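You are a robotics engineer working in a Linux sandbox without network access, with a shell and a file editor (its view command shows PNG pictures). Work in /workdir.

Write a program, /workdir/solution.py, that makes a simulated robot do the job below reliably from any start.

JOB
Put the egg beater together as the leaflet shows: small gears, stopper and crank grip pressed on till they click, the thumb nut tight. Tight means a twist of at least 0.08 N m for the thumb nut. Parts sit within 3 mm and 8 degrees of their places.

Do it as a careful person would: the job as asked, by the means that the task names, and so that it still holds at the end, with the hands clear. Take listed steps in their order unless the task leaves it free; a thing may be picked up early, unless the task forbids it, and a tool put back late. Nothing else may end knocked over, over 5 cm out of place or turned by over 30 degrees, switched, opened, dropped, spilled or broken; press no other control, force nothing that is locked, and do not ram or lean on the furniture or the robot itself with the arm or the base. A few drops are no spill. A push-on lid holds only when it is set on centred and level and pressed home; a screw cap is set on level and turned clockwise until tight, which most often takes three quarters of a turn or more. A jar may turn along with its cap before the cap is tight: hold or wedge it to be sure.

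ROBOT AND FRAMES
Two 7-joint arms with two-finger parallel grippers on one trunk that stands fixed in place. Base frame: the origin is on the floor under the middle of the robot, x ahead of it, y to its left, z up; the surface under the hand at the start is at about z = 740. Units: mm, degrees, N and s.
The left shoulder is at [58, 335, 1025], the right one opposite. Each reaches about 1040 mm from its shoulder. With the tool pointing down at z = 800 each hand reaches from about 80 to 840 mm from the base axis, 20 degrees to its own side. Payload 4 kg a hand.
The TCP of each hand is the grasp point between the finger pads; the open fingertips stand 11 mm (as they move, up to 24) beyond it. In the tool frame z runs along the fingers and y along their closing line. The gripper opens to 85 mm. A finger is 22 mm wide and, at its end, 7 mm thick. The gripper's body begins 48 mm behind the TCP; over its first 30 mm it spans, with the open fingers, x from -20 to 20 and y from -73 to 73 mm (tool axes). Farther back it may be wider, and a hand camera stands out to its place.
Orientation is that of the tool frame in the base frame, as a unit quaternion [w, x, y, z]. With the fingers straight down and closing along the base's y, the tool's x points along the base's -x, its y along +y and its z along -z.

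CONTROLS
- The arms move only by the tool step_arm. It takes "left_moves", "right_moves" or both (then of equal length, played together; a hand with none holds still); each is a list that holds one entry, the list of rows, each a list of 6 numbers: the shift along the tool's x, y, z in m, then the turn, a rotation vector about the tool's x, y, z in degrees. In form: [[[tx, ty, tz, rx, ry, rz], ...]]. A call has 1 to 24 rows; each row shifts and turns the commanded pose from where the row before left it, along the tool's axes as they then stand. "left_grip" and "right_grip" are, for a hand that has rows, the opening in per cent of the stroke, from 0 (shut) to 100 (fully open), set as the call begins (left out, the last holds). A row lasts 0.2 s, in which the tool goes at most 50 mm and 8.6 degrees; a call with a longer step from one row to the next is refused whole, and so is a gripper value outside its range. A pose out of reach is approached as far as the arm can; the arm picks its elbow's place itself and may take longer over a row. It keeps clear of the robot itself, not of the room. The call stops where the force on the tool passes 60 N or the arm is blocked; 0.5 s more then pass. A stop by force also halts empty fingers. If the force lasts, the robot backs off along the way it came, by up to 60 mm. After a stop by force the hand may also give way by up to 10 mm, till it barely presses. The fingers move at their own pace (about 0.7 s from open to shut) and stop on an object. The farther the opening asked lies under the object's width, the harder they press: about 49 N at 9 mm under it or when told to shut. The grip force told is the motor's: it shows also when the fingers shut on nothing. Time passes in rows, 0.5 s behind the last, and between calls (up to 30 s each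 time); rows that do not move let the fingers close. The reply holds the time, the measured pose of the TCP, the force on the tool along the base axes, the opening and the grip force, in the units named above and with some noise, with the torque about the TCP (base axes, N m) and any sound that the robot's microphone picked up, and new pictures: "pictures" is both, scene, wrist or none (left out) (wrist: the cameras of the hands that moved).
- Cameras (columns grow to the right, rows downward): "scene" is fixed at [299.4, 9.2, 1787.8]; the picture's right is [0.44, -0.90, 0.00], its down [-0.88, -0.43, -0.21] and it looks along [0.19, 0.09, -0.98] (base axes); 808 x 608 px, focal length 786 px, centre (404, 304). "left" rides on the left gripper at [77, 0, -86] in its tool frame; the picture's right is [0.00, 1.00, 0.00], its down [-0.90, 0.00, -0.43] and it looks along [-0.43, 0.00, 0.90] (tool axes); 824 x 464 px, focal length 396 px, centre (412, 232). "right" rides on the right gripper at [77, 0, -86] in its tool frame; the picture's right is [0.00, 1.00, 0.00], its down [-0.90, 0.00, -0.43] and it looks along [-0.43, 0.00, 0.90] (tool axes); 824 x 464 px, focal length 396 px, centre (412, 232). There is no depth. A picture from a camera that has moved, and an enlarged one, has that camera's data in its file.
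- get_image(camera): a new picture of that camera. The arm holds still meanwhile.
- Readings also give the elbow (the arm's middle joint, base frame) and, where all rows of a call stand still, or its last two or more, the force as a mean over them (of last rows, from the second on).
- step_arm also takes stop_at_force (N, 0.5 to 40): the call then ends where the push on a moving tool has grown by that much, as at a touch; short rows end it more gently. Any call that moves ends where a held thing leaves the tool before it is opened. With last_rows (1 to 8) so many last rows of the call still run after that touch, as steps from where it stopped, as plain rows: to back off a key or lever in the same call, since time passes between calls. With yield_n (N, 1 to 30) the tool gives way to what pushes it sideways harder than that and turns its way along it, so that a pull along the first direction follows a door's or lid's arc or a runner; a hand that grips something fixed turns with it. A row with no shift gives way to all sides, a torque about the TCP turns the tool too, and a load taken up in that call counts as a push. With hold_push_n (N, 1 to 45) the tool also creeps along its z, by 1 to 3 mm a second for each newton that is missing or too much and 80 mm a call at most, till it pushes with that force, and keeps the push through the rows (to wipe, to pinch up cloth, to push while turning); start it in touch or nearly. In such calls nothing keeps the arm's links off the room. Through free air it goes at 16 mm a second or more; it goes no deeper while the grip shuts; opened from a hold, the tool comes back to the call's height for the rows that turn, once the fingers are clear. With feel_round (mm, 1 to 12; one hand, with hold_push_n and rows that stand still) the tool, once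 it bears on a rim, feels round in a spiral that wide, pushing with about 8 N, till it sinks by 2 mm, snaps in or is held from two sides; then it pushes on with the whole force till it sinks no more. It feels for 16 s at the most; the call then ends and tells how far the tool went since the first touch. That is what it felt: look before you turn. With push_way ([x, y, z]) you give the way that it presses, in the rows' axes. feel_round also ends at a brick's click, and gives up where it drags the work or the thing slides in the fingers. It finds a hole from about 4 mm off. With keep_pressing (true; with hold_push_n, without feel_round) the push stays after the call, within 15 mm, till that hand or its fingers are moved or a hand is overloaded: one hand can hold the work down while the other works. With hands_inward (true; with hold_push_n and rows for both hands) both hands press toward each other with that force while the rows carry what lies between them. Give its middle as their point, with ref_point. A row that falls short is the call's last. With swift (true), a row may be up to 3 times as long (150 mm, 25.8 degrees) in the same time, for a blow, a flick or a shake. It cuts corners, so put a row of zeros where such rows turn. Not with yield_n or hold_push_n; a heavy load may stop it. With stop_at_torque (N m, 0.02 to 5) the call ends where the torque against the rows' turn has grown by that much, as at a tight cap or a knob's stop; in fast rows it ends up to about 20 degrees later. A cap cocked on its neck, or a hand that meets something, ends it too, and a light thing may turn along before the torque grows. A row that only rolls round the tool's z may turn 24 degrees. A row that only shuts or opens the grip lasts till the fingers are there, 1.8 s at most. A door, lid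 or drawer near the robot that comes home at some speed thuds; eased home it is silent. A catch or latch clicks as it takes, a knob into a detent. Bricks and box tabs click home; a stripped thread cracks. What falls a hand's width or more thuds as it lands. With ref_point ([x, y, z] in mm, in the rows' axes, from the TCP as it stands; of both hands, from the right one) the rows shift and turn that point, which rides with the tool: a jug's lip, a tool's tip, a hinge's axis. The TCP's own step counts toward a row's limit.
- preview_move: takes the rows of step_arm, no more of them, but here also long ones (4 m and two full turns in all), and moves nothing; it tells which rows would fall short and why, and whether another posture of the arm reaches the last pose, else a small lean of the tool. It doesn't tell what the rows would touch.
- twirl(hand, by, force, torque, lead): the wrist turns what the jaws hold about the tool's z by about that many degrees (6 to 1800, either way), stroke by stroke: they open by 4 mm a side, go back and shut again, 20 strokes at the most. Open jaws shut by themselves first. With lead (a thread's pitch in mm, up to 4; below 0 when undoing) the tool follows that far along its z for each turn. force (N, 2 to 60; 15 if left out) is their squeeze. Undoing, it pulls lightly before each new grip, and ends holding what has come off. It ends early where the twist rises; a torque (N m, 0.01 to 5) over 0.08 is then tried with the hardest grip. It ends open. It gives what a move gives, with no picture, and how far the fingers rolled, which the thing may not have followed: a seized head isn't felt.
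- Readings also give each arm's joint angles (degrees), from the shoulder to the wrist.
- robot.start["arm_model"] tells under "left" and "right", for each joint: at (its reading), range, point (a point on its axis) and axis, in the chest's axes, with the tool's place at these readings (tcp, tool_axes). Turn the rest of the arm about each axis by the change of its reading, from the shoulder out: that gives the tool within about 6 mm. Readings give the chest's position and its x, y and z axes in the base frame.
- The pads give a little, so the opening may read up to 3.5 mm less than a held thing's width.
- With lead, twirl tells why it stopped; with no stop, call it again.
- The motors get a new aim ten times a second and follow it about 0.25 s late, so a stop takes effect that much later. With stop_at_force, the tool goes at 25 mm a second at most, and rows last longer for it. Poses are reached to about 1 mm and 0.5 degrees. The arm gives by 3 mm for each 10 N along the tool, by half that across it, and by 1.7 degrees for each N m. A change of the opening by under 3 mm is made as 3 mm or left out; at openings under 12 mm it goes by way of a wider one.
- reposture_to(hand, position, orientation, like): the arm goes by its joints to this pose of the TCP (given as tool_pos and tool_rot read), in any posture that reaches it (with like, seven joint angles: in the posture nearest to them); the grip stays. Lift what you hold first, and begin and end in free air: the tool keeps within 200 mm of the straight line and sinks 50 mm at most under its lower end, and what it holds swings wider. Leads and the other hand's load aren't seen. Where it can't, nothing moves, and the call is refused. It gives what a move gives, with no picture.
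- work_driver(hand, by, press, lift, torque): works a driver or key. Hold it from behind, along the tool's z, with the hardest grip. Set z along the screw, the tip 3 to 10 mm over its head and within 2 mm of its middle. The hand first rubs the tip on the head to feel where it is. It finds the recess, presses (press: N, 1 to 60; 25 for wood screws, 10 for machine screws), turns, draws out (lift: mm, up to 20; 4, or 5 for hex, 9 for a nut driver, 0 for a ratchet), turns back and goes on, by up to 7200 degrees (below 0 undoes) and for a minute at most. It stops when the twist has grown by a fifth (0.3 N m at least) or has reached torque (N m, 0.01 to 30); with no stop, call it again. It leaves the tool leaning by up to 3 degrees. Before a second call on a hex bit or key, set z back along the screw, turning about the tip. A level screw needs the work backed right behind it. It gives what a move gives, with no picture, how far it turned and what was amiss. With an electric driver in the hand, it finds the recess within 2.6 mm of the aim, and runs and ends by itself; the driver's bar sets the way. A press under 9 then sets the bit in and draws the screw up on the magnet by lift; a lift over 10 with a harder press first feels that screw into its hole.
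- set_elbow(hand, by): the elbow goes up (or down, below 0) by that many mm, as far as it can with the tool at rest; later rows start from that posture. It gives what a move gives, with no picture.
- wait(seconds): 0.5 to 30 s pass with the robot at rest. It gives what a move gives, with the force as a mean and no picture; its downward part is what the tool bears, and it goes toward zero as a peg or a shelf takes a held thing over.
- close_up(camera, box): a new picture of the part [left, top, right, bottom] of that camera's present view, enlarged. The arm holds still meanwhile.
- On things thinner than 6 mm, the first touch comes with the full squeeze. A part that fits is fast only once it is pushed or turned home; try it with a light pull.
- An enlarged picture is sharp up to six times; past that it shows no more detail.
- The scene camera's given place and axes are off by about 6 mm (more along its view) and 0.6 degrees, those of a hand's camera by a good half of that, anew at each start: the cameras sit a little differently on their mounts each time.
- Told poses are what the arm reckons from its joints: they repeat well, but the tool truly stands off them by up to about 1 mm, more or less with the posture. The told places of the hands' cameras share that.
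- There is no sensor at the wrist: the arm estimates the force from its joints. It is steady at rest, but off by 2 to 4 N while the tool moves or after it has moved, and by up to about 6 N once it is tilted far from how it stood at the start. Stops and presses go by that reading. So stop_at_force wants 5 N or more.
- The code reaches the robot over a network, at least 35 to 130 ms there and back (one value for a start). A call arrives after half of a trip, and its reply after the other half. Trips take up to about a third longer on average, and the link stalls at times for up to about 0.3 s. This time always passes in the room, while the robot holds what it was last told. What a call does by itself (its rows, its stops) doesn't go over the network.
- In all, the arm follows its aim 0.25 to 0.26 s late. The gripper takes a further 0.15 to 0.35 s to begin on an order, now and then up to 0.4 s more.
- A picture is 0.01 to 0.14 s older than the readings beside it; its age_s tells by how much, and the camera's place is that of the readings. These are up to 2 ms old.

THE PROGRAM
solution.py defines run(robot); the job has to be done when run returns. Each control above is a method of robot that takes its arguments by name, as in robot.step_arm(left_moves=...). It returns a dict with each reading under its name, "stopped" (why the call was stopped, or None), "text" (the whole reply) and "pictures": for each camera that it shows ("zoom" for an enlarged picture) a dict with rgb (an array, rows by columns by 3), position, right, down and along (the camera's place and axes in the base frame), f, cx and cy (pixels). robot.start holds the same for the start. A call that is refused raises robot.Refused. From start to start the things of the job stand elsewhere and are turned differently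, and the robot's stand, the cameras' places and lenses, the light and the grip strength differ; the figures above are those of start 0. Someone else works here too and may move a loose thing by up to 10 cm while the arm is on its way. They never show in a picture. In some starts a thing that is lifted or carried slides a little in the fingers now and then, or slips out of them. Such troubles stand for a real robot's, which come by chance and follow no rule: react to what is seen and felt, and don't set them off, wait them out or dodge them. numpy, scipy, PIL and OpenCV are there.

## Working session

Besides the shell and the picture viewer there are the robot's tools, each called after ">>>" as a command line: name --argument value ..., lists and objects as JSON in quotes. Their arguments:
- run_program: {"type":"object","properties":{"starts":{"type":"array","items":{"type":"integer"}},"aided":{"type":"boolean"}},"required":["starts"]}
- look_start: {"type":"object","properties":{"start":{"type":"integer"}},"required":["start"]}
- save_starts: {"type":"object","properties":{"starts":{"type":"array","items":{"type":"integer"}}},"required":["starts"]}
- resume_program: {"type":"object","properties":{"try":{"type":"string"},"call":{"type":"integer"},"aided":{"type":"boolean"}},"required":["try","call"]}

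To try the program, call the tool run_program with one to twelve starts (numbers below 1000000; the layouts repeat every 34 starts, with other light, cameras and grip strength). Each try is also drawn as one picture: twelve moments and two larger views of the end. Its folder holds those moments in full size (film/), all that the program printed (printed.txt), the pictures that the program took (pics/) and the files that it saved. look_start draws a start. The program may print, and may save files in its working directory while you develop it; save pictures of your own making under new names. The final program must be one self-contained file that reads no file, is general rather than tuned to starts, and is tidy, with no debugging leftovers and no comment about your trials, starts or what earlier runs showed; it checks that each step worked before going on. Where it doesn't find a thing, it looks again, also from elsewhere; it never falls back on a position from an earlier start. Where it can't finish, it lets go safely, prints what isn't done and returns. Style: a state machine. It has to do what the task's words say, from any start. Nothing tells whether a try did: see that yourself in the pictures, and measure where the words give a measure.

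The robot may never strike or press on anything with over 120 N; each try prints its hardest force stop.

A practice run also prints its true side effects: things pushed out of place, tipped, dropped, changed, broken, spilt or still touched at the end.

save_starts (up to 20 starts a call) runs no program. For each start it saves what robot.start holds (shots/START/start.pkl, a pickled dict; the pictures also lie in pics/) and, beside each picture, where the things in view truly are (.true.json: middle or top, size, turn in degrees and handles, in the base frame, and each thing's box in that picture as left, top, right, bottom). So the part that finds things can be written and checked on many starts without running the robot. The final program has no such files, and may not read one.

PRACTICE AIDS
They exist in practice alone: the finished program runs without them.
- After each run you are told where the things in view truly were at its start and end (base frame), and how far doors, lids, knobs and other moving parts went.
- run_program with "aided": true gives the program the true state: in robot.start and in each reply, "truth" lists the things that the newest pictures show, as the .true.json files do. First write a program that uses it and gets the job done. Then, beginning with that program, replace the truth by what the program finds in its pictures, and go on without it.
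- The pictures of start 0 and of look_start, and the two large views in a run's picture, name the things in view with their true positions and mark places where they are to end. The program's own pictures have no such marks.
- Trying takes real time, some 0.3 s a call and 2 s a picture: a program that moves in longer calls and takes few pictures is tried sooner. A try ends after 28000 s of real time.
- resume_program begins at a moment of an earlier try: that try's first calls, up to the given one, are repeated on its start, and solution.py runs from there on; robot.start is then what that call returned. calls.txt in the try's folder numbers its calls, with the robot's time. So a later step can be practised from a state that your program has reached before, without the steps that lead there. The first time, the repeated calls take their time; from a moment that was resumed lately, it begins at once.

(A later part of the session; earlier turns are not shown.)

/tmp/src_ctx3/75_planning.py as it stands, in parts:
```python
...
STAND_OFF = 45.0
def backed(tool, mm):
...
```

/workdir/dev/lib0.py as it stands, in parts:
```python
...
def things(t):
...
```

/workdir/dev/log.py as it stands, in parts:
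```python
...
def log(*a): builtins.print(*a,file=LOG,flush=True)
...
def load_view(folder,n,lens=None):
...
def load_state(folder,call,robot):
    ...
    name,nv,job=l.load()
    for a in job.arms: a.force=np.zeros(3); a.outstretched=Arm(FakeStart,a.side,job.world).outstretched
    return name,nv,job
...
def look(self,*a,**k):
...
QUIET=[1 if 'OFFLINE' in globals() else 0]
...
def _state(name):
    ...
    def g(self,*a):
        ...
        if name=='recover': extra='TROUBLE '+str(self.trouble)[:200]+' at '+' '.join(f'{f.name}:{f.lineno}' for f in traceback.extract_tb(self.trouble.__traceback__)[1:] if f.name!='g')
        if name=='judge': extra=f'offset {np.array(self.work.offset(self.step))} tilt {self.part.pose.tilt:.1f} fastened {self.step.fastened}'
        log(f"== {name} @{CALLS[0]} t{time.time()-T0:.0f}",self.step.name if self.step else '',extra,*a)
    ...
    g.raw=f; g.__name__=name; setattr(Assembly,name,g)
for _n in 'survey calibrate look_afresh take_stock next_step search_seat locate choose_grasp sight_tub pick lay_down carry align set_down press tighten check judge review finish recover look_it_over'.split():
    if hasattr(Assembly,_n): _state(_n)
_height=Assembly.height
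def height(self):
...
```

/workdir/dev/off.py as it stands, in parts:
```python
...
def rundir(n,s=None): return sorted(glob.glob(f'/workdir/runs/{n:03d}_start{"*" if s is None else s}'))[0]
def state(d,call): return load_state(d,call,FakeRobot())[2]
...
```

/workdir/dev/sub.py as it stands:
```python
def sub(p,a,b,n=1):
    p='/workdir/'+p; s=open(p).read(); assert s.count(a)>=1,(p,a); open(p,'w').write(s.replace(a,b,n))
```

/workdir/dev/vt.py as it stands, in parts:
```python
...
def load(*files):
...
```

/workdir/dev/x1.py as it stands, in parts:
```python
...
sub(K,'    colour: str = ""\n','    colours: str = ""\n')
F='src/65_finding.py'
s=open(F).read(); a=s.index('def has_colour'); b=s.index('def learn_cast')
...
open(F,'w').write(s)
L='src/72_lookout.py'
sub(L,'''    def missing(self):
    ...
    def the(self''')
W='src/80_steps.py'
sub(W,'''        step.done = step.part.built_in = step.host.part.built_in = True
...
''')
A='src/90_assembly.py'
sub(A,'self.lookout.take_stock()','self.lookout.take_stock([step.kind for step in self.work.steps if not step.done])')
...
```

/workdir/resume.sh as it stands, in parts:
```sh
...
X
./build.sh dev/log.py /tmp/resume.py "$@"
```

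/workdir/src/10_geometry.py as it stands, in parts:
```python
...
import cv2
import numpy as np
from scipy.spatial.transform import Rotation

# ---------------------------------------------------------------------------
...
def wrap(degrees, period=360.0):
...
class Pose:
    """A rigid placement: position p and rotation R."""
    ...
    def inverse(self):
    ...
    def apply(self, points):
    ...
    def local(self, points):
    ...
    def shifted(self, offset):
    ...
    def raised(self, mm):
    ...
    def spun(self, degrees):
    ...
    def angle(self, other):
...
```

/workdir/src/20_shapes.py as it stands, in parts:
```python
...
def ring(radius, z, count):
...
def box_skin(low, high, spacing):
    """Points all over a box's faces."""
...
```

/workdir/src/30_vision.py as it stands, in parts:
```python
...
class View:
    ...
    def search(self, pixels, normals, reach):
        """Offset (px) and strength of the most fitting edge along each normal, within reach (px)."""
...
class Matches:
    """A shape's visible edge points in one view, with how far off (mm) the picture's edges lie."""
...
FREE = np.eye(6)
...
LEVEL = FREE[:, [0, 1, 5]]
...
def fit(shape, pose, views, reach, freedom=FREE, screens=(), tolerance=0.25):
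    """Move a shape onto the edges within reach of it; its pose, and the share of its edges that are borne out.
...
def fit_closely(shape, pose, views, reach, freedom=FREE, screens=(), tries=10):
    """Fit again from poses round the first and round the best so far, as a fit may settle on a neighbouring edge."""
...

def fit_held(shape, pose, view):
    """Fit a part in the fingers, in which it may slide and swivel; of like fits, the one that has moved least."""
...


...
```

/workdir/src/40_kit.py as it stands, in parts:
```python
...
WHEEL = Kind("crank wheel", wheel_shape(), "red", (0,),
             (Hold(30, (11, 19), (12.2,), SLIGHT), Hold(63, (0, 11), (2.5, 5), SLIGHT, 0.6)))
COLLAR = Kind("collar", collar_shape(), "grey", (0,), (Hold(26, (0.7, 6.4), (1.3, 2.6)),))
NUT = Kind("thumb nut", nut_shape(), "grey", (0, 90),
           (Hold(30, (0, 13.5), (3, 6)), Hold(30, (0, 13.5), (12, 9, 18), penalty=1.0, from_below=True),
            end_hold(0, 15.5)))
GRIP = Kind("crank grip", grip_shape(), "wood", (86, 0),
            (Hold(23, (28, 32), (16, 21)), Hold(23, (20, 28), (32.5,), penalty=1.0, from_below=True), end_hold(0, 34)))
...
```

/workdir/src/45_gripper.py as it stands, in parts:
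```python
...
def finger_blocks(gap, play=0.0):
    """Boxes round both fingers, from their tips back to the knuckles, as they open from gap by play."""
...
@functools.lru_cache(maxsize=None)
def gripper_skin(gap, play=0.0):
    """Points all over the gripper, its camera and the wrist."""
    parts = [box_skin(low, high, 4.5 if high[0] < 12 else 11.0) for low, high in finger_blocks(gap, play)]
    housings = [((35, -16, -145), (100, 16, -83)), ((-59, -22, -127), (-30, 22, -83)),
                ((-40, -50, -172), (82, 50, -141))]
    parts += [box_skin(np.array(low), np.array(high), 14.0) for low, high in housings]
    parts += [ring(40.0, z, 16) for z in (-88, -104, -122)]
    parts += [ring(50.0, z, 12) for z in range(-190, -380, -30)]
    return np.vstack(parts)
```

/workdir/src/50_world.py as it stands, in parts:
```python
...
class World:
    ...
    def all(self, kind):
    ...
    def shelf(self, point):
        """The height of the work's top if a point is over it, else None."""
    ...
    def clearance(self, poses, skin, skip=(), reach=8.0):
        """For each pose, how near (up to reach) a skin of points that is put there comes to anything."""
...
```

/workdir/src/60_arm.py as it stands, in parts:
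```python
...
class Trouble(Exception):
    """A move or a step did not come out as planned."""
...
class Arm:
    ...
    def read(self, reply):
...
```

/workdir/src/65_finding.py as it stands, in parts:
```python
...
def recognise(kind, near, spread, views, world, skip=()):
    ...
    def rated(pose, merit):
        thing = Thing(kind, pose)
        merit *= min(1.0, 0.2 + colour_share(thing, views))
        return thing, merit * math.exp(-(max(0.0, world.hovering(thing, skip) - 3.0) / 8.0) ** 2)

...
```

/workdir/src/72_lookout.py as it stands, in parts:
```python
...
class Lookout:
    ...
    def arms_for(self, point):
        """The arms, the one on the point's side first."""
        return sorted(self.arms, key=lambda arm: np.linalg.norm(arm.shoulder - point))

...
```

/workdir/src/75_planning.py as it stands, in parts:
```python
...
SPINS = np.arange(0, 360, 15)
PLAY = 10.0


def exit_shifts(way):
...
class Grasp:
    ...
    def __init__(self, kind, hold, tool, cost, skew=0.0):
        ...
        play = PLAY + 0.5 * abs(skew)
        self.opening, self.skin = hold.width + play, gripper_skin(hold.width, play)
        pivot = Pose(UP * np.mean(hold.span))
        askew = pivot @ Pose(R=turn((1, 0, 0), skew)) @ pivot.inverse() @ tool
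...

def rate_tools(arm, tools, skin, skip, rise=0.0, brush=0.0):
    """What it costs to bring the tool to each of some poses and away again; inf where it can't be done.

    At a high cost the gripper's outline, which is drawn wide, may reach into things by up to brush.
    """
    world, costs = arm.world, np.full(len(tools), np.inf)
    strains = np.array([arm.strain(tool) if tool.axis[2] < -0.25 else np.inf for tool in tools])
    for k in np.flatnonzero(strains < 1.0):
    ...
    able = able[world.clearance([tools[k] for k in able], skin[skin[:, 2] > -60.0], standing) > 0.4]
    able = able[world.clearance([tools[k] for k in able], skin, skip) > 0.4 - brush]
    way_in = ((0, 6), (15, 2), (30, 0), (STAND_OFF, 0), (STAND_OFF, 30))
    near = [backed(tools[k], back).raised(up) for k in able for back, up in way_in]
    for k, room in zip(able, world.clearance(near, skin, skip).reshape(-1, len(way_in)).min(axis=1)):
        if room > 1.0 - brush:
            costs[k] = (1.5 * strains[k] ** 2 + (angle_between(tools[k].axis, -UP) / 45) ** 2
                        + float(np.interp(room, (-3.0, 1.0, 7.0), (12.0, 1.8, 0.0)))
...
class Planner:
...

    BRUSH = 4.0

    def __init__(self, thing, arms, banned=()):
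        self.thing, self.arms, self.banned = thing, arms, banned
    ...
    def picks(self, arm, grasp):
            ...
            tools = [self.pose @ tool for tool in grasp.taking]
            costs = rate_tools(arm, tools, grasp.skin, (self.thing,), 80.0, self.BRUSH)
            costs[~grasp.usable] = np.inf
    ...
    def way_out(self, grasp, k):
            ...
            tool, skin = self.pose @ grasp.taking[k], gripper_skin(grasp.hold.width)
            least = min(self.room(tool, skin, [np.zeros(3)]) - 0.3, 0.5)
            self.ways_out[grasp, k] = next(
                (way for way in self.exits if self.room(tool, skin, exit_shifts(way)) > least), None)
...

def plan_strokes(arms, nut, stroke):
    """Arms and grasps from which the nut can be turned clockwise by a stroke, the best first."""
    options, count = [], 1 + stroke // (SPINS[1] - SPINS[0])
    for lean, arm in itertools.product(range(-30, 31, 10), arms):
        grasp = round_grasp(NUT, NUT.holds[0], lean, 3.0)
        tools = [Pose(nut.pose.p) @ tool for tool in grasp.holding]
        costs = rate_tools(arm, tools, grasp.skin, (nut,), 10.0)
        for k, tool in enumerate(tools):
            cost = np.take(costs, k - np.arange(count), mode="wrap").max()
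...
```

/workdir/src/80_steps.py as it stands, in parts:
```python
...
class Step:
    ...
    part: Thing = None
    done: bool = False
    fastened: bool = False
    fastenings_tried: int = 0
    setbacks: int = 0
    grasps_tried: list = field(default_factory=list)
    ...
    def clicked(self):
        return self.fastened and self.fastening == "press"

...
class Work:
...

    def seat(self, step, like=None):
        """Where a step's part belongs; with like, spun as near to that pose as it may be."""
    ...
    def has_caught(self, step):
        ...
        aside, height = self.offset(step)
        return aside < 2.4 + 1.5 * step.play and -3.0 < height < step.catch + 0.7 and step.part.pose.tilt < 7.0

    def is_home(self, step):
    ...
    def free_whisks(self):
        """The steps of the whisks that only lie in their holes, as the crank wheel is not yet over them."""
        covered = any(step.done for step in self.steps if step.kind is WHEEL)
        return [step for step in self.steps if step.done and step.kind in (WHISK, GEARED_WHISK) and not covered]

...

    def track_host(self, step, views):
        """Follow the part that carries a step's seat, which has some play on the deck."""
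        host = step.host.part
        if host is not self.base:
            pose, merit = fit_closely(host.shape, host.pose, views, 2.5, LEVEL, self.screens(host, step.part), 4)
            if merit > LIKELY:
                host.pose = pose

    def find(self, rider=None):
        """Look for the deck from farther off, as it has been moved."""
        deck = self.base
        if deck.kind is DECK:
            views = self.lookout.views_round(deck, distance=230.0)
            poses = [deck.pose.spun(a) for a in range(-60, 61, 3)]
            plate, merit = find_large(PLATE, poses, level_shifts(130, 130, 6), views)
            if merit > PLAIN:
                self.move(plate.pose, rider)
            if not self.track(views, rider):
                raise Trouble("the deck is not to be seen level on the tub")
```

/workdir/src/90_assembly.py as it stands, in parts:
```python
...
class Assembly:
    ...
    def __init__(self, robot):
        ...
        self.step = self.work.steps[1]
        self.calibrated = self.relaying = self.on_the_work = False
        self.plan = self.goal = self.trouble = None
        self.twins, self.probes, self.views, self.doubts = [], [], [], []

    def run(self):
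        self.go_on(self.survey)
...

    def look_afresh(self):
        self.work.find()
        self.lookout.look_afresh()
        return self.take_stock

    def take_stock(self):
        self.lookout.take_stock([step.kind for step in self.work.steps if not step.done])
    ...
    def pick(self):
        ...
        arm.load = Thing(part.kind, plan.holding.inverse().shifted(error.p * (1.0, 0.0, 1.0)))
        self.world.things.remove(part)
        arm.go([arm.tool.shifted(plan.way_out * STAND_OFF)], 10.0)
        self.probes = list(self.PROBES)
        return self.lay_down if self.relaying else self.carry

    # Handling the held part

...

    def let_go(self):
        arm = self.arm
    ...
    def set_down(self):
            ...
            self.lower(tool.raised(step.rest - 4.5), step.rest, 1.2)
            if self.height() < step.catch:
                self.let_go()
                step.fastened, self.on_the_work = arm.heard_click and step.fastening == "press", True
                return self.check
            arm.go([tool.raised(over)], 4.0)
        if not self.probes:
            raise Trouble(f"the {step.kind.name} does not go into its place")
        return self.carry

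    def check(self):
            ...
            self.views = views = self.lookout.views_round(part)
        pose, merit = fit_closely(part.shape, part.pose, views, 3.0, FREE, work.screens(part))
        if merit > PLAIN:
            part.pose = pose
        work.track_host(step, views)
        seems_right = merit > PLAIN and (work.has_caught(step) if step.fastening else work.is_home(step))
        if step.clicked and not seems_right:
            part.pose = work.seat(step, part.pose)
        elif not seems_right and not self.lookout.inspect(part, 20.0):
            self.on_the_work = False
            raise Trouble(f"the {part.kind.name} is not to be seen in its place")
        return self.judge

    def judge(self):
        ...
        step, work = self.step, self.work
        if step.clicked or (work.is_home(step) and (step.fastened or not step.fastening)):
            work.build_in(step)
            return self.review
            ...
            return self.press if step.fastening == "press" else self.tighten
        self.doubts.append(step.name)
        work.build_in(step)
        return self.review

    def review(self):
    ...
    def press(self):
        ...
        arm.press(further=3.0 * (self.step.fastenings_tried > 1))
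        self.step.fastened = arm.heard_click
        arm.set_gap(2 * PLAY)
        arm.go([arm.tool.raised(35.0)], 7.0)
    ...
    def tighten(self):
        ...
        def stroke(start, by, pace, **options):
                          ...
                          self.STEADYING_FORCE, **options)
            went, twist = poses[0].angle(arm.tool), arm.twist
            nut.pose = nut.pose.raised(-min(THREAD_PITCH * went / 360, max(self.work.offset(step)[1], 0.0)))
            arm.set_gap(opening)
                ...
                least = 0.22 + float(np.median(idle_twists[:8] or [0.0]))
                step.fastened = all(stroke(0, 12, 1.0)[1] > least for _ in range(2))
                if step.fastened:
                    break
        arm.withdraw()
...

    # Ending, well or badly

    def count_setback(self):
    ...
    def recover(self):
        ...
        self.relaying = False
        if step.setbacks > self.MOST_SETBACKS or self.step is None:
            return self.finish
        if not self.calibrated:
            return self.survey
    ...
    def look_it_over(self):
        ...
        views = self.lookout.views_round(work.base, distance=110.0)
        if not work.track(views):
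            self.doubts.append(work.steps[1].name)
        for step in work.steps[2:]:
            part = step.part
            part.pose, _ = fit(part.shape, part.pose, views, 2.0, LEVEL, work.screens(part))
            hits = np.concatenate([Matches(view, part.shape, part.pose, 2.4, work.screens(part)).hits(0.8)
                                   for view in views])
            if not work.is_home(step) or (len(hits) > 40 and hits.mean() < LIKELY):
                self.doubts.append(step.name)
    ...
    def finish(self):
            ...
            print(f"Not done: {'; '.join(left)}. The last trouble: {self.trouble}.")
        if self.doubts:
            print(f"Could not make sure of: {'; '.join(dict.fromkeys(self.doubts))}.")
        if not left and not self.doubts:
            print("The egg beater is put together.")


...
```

```bash
cd /workdir; cat > /tmp/e.py <<'E'
import sys; sys.path.insert(0,'dev')
from sub import sub
# D: direction-balanced merit
sub('src/10_geometry.py','''import numpy as np
''','''import numpy as np
from scipy.linalg import eigh
''')
sub('src/30_vision.py','''def fit_held(shape, pose, view):''','''def evenness(shape, pose, views, screens):
    """1 if the edges that bear a shape out run in all its directions, down to 0 if they run in only one."""
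    found = [Matches(view, shape, pose, 1.5, screens) for view in views]
    normals, hits = np.vstack([m.normals for m in found]), np.concatenate([m.hits(0.5) for m in found])
    if not hits.any():
        return 0.0
    borne, whole = (n.T @ n / len(n) + 0.01 * np.eye(3) for n in (normals[hits], normals))
    return float(eigh(borne, whole, eigvals_only=True)[0])


def fit_held(shape, pose, view):''')
sub('src/65_finding.py','''        merit *= min(1.0, 0.2 + colour_share(thing, views))
''','''        merit *= min(1.0, 0.2 + colour_share(thing, views)) * min(1.0, 2.0 * evenness(shape, pose, views, screens))
''')
# C: brush only with the outline, never with the core
sub('src/45_gripper.py','''def gripper_skin(gap, play=0.0):
    """Points all over the gripper, its camera and the wrist."""
    parts = [box_skin(low, high, 4.5 if high[0] < 12 else 11.0) for low, high in finger_blocks(gap, play)]
''','''def gripper_skin(gap, play=0.0, inset=0.0):
    """Points all over the gripper, its camera and the wrist, whose outlines are drawn wide unless they are inset."""
    parts = [box_skin(low + inset, high - inset, 4.5 if high[0] < 12 else 11.0)
             for low, high in finger_blocks(gap, play)]
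''')
sub('src/45_gripper.py','''    parts += [box_skin(np.array(low), np.array(high), 14.0) for low, high in housings]
    parts += [ring(40.0, z, 16) for z in (-88, -104, -122)]
    parts += [ring(50.0, z, 12) for z in range(-190, -380, -30)]
''','''    parts += [box_skin(np.add(low, inset), np.subtract(high, inset), 14.0) for low, high in housings]
    parts += [ring(40.0 - inset, z, 16) for z in (-88, -104, -122)]
    parts += [ring(50.0 - inset, z, 12) for z in range(-190, -380, -30)]
''')
sub('src/75_planning.py','''PLAY = 10.0
''','''PLAY = 10.0
BRUSH = 3.4
''')
sub('src/75_planning.py','''        self.opening, self.skin = hold.width + play, gripper_skin(hold.width, play)
''','''        self.opening = hold.width + play
        self.skin, self.core = gripper_skin(hold.width, play), gripper_skin(hold.width, play, BRUSH)
''')
sub('src/75_planning.py','''def rate_tools(arm, tools, skin, skip, rise=0.0, brush=0.0):''','''def rate_tools(arm, tools, skin, skip, rise=0.0, core=None):''')
sub('src/75_planning.py','''    At a high cost the gripper's outline, which is drawn wide, may reach into things by up to brush.
    """
    world, costs = arm.world, np.full(len(tools), np.inf)
''','''    With a core, the gripper's skin may brush things at a high cost, as long as that core stays clear.
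    """
    world, costs, core = arm.world, np.full(len(tools), np.inf), skin if core is None else core
''')
sub('src/75_planning.py','''    able = able[world.clearance([tools[k] for k in able], skin, skip) > 0.4 - brush]
    way_in = ((0, 6), (15, 2), (30, 0), (STAND_OFF, 0), (STAND_OFF, 30))
    near = [backed(tools[k], back).raised(up) for k in able for back, up in way_in]
    for k, room in zip(able, world.clearance(near, skin, skip).reshape(-1, len(way_in)).min(axis=1)):
        if room > 1.0 - brush:
''','''    able = able[world.clearance([tools[k] for k in able], core, skip) > 0.4]
    way_in = ((0, 6), (15, 2), (30, 0), (STAND_OFF, 0), (STAND_OFF, 25), (STAND_OFF, 55))
    for k in able:
        near = [backed(tools[k], back).raised(up) for back, up in way_in]
        room = world.clearance(near, skin, skip).min()
        if room > 1.0 or (core is not skin and world.clearance(near, core, skip).min() > 0.4):
''')
sub('src/75_planning.py','''    BRUSH = 4.0

''','')
sub('src/75_planning.py','''80.0, self.BRUSH)''','''80.0, grasp.core)''')
sub('src/75_planning.py','''            least = min(self.room(tool, skin, [np.zeros(3)]) - 0.3, 0.5)
''','''            if self.room(tool, skin, [np.zeros(3)]) < 0.0:
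                skin = gripper_skin(grasp.hold.width, 0.0, BRUSH)
            least = min(self.room(tool, skin, [np.zeros(3)]) - 0.3, 0.5)
''')
# generic upright grasps
sub('src/75_planning.py','''def plan_strokes(arms, nut, stroke):
    """Arms and grasps from which the nut can be turned clockwise by a stroke, the best first."""
    options, count = [], 1 + stroke // (SPINS[1] - SPINS[0])
    for lean, arm in itertools.product(range(-30, 31, 10), arms):
        grasp = round_grasp(NUT, NUT.holds[0], lean, 3.0)
        tools = [Pose(nut.pose.p) @ tool for tool in grasp.holding]
        costs = rate_tools(arm, tools, grasp.skin, (nut,), 10.0)
''','''def plan_strokes(arms, part, stroke):
    """Arms and grasps from which a part on the work can be turned clockwise by a stroke, the best first."""
    options, count, hold = [], 1 + stroke // (SPINS[1] - SPINS[0]), part.kind.holds[0]
    for lean, arm in itertools.product(range(-30, 31, 10), arms):
        grasp = round_grasp(part.kind, hold, lean, hold.depths[0])
        tools = [Pose(part.pose.p) @ tool for tool in grasp.holding]
        costs = rate_tools(arm, tools, grasp.skin, (part,), 10.0)
''')
# E: keep the loose parts that are still there
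sub('src/72_lookout.py','''    def look_afresh(self):
        """Sweep the table again, and forget where the loose parts were."""
        self.views = []
        self.sweep()
        self.world.things = [thing for thing in self.world.things if thing.built_in or not thing.kind.holds]
''','''    def look_afresh(self, lost):
        """Sweep the table again; forget a lost part, and the other loose ones that are no longer where they were."""
        self.views = []
        self.sweep()
        self.world.things = [thing for thing in self.world.things if thing.built_in or not thing.kind.holds
                             or (thing is not lost and self.still_shows(thing))]

    def still_shows(self, thing):
        views = best_views(self.views, thing.middle, self.world, (thing,))[:3]
        screens = self.world.screens(thing.middle, (thing,))
        return bool(views) and fit(thing.shape, thing.pose, views, 3.0, LEVEL, screens)[1] > PLAIN
''')
sub('src/90_assembly.py','''        self.lookout.look_afresh()
''','''        self.lookout.look_afresh(self.part)
''')
# A, B: steps
sub('src/80_steps.py','''    done: bool = False
    fastened: bool = False
''','''    done: bool = False
    engaged: bool = False
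    fastened: bool = False
''')
sub('src/80_steps.py','''    def seat(self, step, like=None):''','''    def step_for(self, kind):
        return next(step for step in self.steps if step.kind is kind)

    def seat(self, step, like=None):''')
sub('src/80_steps.py','''        return aside < 2.4 + 1.5 * step.play and -3.0 < height < step.catch + 0.7 and step.part.pose.tilt < 7.0
''','''        highest = max(step.catch + 0.7, step.rest + 3.2)
        return aside < 2.4 + 1.5 * step.play and -3.0 < height < highest and step.part.pose.tilt < 7.0
''')
sub('src/80_steps.py','''        covered = any(step.done for step in self.steps if step.kind is WHEEL)
''','''        covered = self.step_for(WHEEL).done
''')
sub('src/80_steps.py','''    def track_host(self, step, views):
        """Follow the part that carries a step's seat, which has some play on the deck."""
        host = step.host.part
        if host is not self.base:
            pose, merit = fit_closely(host.shape, host.pose, views, 2.5, LEVEL, self.screens(host, step.part), 4)
            if merit > LIKELY:
                host.pose = pose
''','''    def track_host(self, step, views):
        """Follow the part that carries a step's seat, which has some play on the deck."""
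        host = step.host.part
        if host is not self.base:
            pose, merit = fit_closely(host.shape, host.pose, views, 2.5, LEVEL, self.screens(host, step.part), 4)
            if merit > (0.7 if host.kind is WHEEL else LIKELY):
                if np.linalg.norm(pose.apply(step.seat) - host.pose.apply(step.seat)) < 4.0:
                    host.pose = pose

    def track_crank(self, views, rider=None):
        """Follow the crank wheel as it turns on its post; as one tooth looks like the next, try several."""
        step, grip = self.step_for(WHEEL), self.step_for(GRIP)
        if step.done:
            wheel, screens = step.part, self.screens(step.part, rider)
            found = [fit(wheel.shape, wheel.pose.spun(a), views, 1.5, LEVEL, screens) for a in range(-45, 46, 3)]
            pose, merit = max(found, key=lambda result: result[1] - 0.001 * result[0].angle(wheel.pose))
            if merit > PLAIN:
                wheel.pose = pose
            if grip.done:
                grip.part.pose = self.seat(grip)

    def crank_turn(self):
        """How far the crank points away from where the leaflet shows it."""
        return wrap(self.step_for(WHEEL).part.pose.yaw - self.base.pose.yaw, 360)

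    def has_risen(self, view, held):
        """Whether a picture shows the deck lifted along with a held part."""
        deck = self.base
        pose, merit = fit_closely(deck.shape, deck.pose, [view], 7.0, FREE, self.screens(deck, held))
        return merit > PLAIN and pose.apply(deck.pose.local(held.pose.p))[2] - held.pose.p[2] > 1.8
''')
A='src/90_assembly.py'
sub(A,'''        self.world.things.remove(part)
        arm.go([arm.tool.shifted(plan.way_out * STAND_OFF)], 10.0)
''','''        self.world.things.remove(part)
        if self.step.fastening and self.work.offset(self.step)[0] < 6.0 and self.world.shelf(part.pose.p):
            if self.is_engaged():
                return self.leave_in_place
        arm.go([arm.tool.shifted(plan.way_out * STAND_OFF)], 10.0)
''')
sub(A,'''    def let_go(self):''','''    def is_engaged(self):
        """Lift the held part a little. If the deck comes along, the part has taken hold, and is set back."""
        arm, low = self.arm, self.arm.tool
        arm.go([low.raised(4.0)], 4.0)
        self.part.pose = arm.tool @ arm.load.pose
        self.step.engaged = self.work.has_risen(arm.look(), self.part)
        if self.step.engaged:
            arm.touch(low, 1.2, 8.0)
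        return self.step.engaged

    def let_go(self):''')
sub(A,'''            if self.height() < step.catch:
                self.let_go()
                step.fastened, self.on_the_work = arm.heard_click and step.fastening == "press", True
                return self.check
            arm.go([tool.raised(over)], 4.0)
        if not self.probes:
            raise Trouble(f"the {step.kind.name} does not go into its place")
        return self.carry
''','''            if step.rest - 3.8 < self.height() < step.catch or (step.fastening == "screw" and self.is_engaged()):
                step.engaged |= arm.heard_click and step.fastening == "press"
                return self.leave_in_place
            arm.go([tool.raised(over)], 4.0)
        if not self.probes:
            raise Trouble(f"the {step.kind.name} does not go into its place")
        return self.sight_crank if step.host.kind is WHEEL else self.carry

    def sight_crank(self):
        """The crank may have been pushed aside, and the held part hides it from above."""
        views = self.lookout.views_round(self.step.host.part)
        self.work.track(views)
        self.work.track_crank(views)
        return self.carry

    def leave_in_place(self):
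        self.let_go()
        self.on_the_work = True
        return self.check
''')
sub(A,'''        pose, merit = fit_closely(part.shape, part.pose, views, 3.0, FREE, work.screens(part))
        if merit > PLAIN:
            part.pose = pose
        work.track_host(step, views)
        seems_right = merit > PLAIN and (work.has_caught(step) if step.fastening else work.is_home(step))
        if step.clicked and not seems_right:
            part.pose = work.seat(step, part.pose)
        elif not seems_right and not self.lookout.inspect(part, 20.0):
''','''        pose, merit = fit_closely(part.shape, part.pose, views, 3.0, FREE, work.screens(part))
        if merit > PLAIN:
            part.pose = pose
        work.track_crank(views, part)
        work.track_host(step, views)
        if merit > PLAIN and (work.has_caught(step) if step.fastening else work.is_home(step)):
            return self.judge
        if step.engaged:
            part.pose = work.seat(step, part.pose).raised(float(np.clip(work.offset(step)[1], 0.0, step.rest)))
        elif not (self.lookout.inspect(part, 20.0) or self.lookout.inspect(part, 55.0)):
''')
sub(A,'''        if step.clicked or (work.is_home(step) and (step.fastened or not step.fastening)):
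''','''        if step.clicked or (work.is_home(step) and (step.tight or not step.fastening)):
''')
sub(A,'''        self.step.fastened = arm.heard_click
''','''        self.step.engaged = arm.heard_click
''')
sub(A,'''                step.fastened = all(stroke(0, 12, 1.0)[1] > least for _ in range(2))
                if step.fastened:
''','''                step.tight = all(stroke(0, 12, 1.0)[1] > least for _ in range(2))
                if step.tight:
''')
sub(A,'''            went, twist = poses[0].angle(arm.tool), arm.twist
''','''            went, twist = poses[0].angle(arm.tool), arm.twist
''')
sub('src/80_steps.py','''    fastened: bool = False
''','''    tight: bool = False
''')
sub('src/80_steps.py','''        return self.fastened and self.fastening == "press"''','''        return self.engaged and self.fastening == "press"''')
sub(A,'''        if not work.track(views):
            self.doubts.append(work.steps[1].name)
''','''        if not work.track(views):
            self.doubts.append(work.steps[1].name)
        work.track_crank(views)
        if abs(work.crank_turn()) > 2.0 and self.crank_settings < 2:
            return self.set_crank
        if abs(work.crank_turn()) > 7.0:
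            self.doubts.append("crank as the leaflet shows it")
''')
sub(A,'''    # Ending, well or badly
''','''    def set_crank(self):
        """Take the crank by its grip, loosely, and bring it round to where the leaflet shows it."""
        work, step, width = self.work, self.work.step_for(GRIP), GRIP.holds[0].width
        self.crank_settings += 1
        turned, spin = work.crank_turn(), Pose(R=work.step_for(WHEEL).part.pose.R)

        def tool_at(grip, share):
            return work.seat(step.host).spun(share * turned) @ Pose(step.seat) @ grip

        options = [(arm, spin.inverse() @ grip) for arm, grip in plan_strokes(self.arms, step.part, 0)]
        arm, grip = self.reach_first(
            [(arm, grip) for arm, grip in options if abs(grip.R[1, 1]) > 0.85],
            lambda grip: ([tool_at(grip, 1).raised(35.0), tool_at(grip, 1), tool_at(grip, 0)], width + PLAY))
        work.track([arm.look()])
        if not arm.touch(tool_at(grip, 1), 3.0, 9.0):
            arm.set_gap(width + 1.0)
            arm.go([tool_at(grip, share) for share in np.linspace(1, 0, 5)], 1.0)
            arm.settle(tool_at(grip, 0))
            arm.set_gap(width + PLAY)
        arm.withdraw()
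        return self.look_it_over

    # Ending, well or badly
''')
sub(A,'''        self.twins, self.probes, self.views, self.doubts = [], [], [], []
''','''        self.twins, self.probes, self.views, self.doubts = [], [], [], []
        self.crank_settings = 0
''')
sub('dev/log.py',"fastened {self.step.fastened}","engaged {self.step.engaged} tight {self.step.tight}")
sub('dev/log.py',"look_it_over'.split()","look_it_over set_crank sight_crank leave_in_place'.split()")
sub('dev/log.py',"    for a in job.arms: a.force","""    job.__dict__.setdefault('crank_settings',0)
    for s in job.work.steps:
        if s.__dict__.pop('fastened',False): setattr(s,'tight' if s.fastening=='screw' else 'engaged',True)
    for a in job.arms: a.force""")
sub('dev/log.py',"_height=Assembly.height","""def quiet_method(cls,name,text):
    f=getattr(cls,name)
    def g(self,*a,**k):
        QUIET[0]+=1
        try: r=f(self,*a,**k)
        finally: QUIET[0]-=1
        t=text(self,r,*a)
        if t and not QUIET[0]: log('   '+name,t)
        return r
    setattr(cls,name,g)
quiet_method(Work,'track_crank',lambda s,r,*a: s.step_for(WHEEL).done and f'{s.crank_turn():.1f}')
quiet_method(Lookout,'still_shows',lambda s,r,t: f'{t.kind.name} {r}')
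_height=Assembly.height""")
E
python3 /tmp/e.py; grep -n "fastened" src/*.py; ./build.sh dev/log.py; python3 dev/names.py; cat dev/dry.py; cat resume.sh
```

```text
2724 solution.py
unused ['__matmul__']
long []
# dry run of the planner: dry.py [layouts...]
exec(open('/workdir/dev/off.py').read())
def world(s):
    job=Assembly(FakeRobot(s)); job.world.things=[Thing(KINDS[n],Pose(p,R)) for n,p,R in pickle.load(open(f'/workdir/dev/worlds/{s:02d}.pkl','rb'))]
    job.work.steps[0].part=job.world.the(TUB); return job
def dry(s,until=None):
    job=world(s); out=f'{s}'; t0=time.time()
    while True:
        nxt=Assembly.__dict__['next_step'].raw(job)
        if nxt.__name__=='search_seat': out+=' | MISSING '+job.step.kind.name; job.step.done=True; job.step.part=Thing(job.step.kind,job.work.seat(job.step)); continue
        if job.step is None: break
        if until and until in job.step.name: return job
        st=job.step; out+=f' |{st.kind.name.split()[-1][:2]}'
        for _ in range(4):
            try: nxt=Assembly.__dict__['choose_grasp'].raw(job)
            except Trouble: out+=' NONE'; job.part.pose=job.work.seat(st); break
            if nxt.__name__=='locate': out+=' twin'; continue
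            p=job.plan; job.part.pose=p.goal
            if p.cost>4.5 or job.relaying or p.way_out[2]<.99: out+=f" {'R' if job.relaying else ''}{p.arm.side[0]}{gdesc(p.grasp)}:{p.cost:.1f}{'' if p.way_out[2]>.99 else 'w'}"
            if not job.relaying: break
        job.relaying=False
        if st.fastening=='press' and not plan_presses(job.arms,job.part,st.host.part): out+=' NOPRESS'
        if st.fastening=='screw' and not plan_strokes(job.arms,job.part,job.TURN): out+=' NOSTROKE'
        job.work.build_in(st)
    print(out,f't{time.time()-t0:.0f}',flush=True)
if __name__=='__main__' and sys.argv[0].endswith('dry.py'):
    for s in sys.argv[1:]: dry(int(s))
#!/bin/bash
# usage: resume.sh runs/NNN_startS CALL [dev files]; then call resume_program(try, CALL)
cd /workdir; d=$1; c=$2; shift; shift
cat > /tmp/resume.py <<X

def run(robot):
    folder='/workdir/$d'; open('parent.txt','w').write(folder); CALLS[0]=$c
    spy=Spy(robot); spy.start=dict(robot.start)
    name,NV[0],job=load_state(folder,$c,spy)
    try: job.go_on(getattr(job,name))
    except Exception: log(traceback.format_exc()); builtins.print(traceback.format_exc()[-300:])
    log('real',time.time()-T0)
X
./build.sh dev/log.py /tmp/resume.py "$@"
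```

```bash
cd /workdir; cat > /tmp/e.py <<'E'
import sys; sys.path.insert(0,'dev')
from sub import sub
sub('src/72_lookout.py','''        """The arms, the one on the point's side first."""
        return sorted(self.arms, key=lambda arm: np.linalg.norm(arm.shoulder - point))''','''        """The arms: an empty one first, else the one on the point's side."""
        return sorted(self.arms, key=lambda arm: (arm.load is not None, np.linalg.norm(arm.shoulder - point)))''')
A='src/90_assembly.py'
sub(A,'''        if step.setbacks > self.MOST_SETBACKS or self.step is None:
            return self.finish
''','''        if step.setbacks > self.MOST_SETBACKS:
            return self.finish
        if self.step is None:
            return self.look_it_over
''')
sub(A,'''                self.doubts.append(step.name)
        return self.finish
''','''                self.doubts.append(step.name)
        self.looked_over = True
        return self.finish
''')
sub(A,'''self.calibrated = self.relaying = self.on_the_work = False''','''self.calibrated = self.relaying = self.on_the_work = self.looked_over = False''')
sub(A,'''        if self.doubts:
            print(f"Could not make sure of: {'; '.join(dict.fromkeys(self.doubts))}.")
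        if not left and not self.doubts:
            print("The egg beater is put together.")
''','''        elif not self.looked_over:
            print(f"All steps are done, but the work could not be looked over: {self.trouble}.")
        elif not self.doubts:
            print("The egg beater is put together.")
        if self.doubts:
            print(f"Could not make sure of: {'; '.join(dict.fromkeys(self.doubts))}.")
''')
sub('dev/log.py',"job.__dict__.setdefault('crank_settings',0)","job.__dict__.setdefault('crank_settings',0); job.__dict__.setdefault('looked_over',False)")
E
python3 /tmp/e.py; ./build.sh dev/log.py; (timeout 550 python3 dev/dry.py 5 10 15 16 > /tmp/d1 2>&1 &  timeout 550 python3 dev/dry.py 17 25 26 31 > /tmp/d2 2>&1; wait); cat /tmp/d1 /tmp/d2; cat > /tmp/a.py <<'E'
exec(open('/workdir/dev/off.py').read())
# engaged test on the recorded nut pictures; phantom collar; crank plan
d=rundir(29,45); job=state(d,542); work=job.work
for n in (105,107,109):
    v=load_view(d,n,job.arm.lens); job.part.pose=v.tool@job.arm.load.pose
    print(n,work.has_risen(v,job.part))
d=rundir(29,1); job=state(d,563)
V=[load_view(d,n,job.arms[1].lens) for n in (125,126)]
for v in V: v.lens=job.arms[v.side=='right'].lens
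print(recognise(COLLAR,job.part.middle,8,V,job.world,(job.part,))[1])
job=state(d,572); p=Planner(job.part,job.arms).to(job.work.seat(job.step),15,27); print(p and p.cost)
for s in (6,18,2):
    d=rundir(29,s); c=int(re.search(r'look_it_over @(\d+)',open(d+'/log.txt').read())[1]); job=state(d,c)
    st=job.work.step_for(GRIP); spin=Pose(R=job.work.step_for(WHEEL).part.pose.R)
    o=[(a,spin.inverse()@g) for a,g in plan_strokes(job.arms,st.part,0)]
    o=[(a,g) for a,g in o if abs(g.R[1,1])>.85]; print(s,len(o),[(a.side,g.p,g.axis) for a,g in o[:2]])
E
python3 /tmp/a.py
```

```text
2729 solution.py
5 |de |wh |wh |ge |ge |st Rrw24L90:3.7 |wh |co |nu |gr Rlw34L90:2.2 t18
10 |de |wh |wh |ge |ge |st |wh |co |nu |gr t4
15 |de |wh Rlw9L90:2.3 |wh |ge |ge |st lw24L-70:5.2 |wh |co |nu |gr t8
16 |de |wh Rrw26bL-90:8.7 | MISSING whisk |ge |ge |st |wh |co |nu |gr Rrw34L90:2.0 t9
17 |de |wh rw8L60:5.0 |wh Rrw26bL-90:7.4 |ge |ge |st |wh |co |nu |gr t7
25 |de |wh Rrw9L90:2.1 |wh rw8L60:5.6 |ge |ge |st |wh |co |nu |gr Rlw34L90:2.7 t12
26 |de |wh Rrw9L90:2.2 |wh |ge |ge |st |wh |co |nu |gr RrSw23L80:5.4w t11
31 |de |wh |wh lw8L50:6.6 |ge |ge |st |wh |co |nu |gr Rlw34L90:4.2 t7
105 False
107 True
109 True
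0.0
None
6 120 [('right', array([ 0. ,  0. , 40.1]), array([ 0.,  0., -1.])), ('right', array([ 0. ,  0. , 40.1]), array([ 0.,  0., -1.]))]
18 110 [('right', array([ 0. ,  0. , 40.1]), array([ 0.,  0., -1.])), ('right', array([ 0. ,  0. , 40.1]), array([ 0.,  0., -1.]))]
2 42 [('left', array([-1.27,  0.47, 41.65]), array([ 0.16, -0.06, -0.98])), ('left', array([-1.35,  0.12, 41.65]), array([ 0.17, -0.02, -0.98]))]
```

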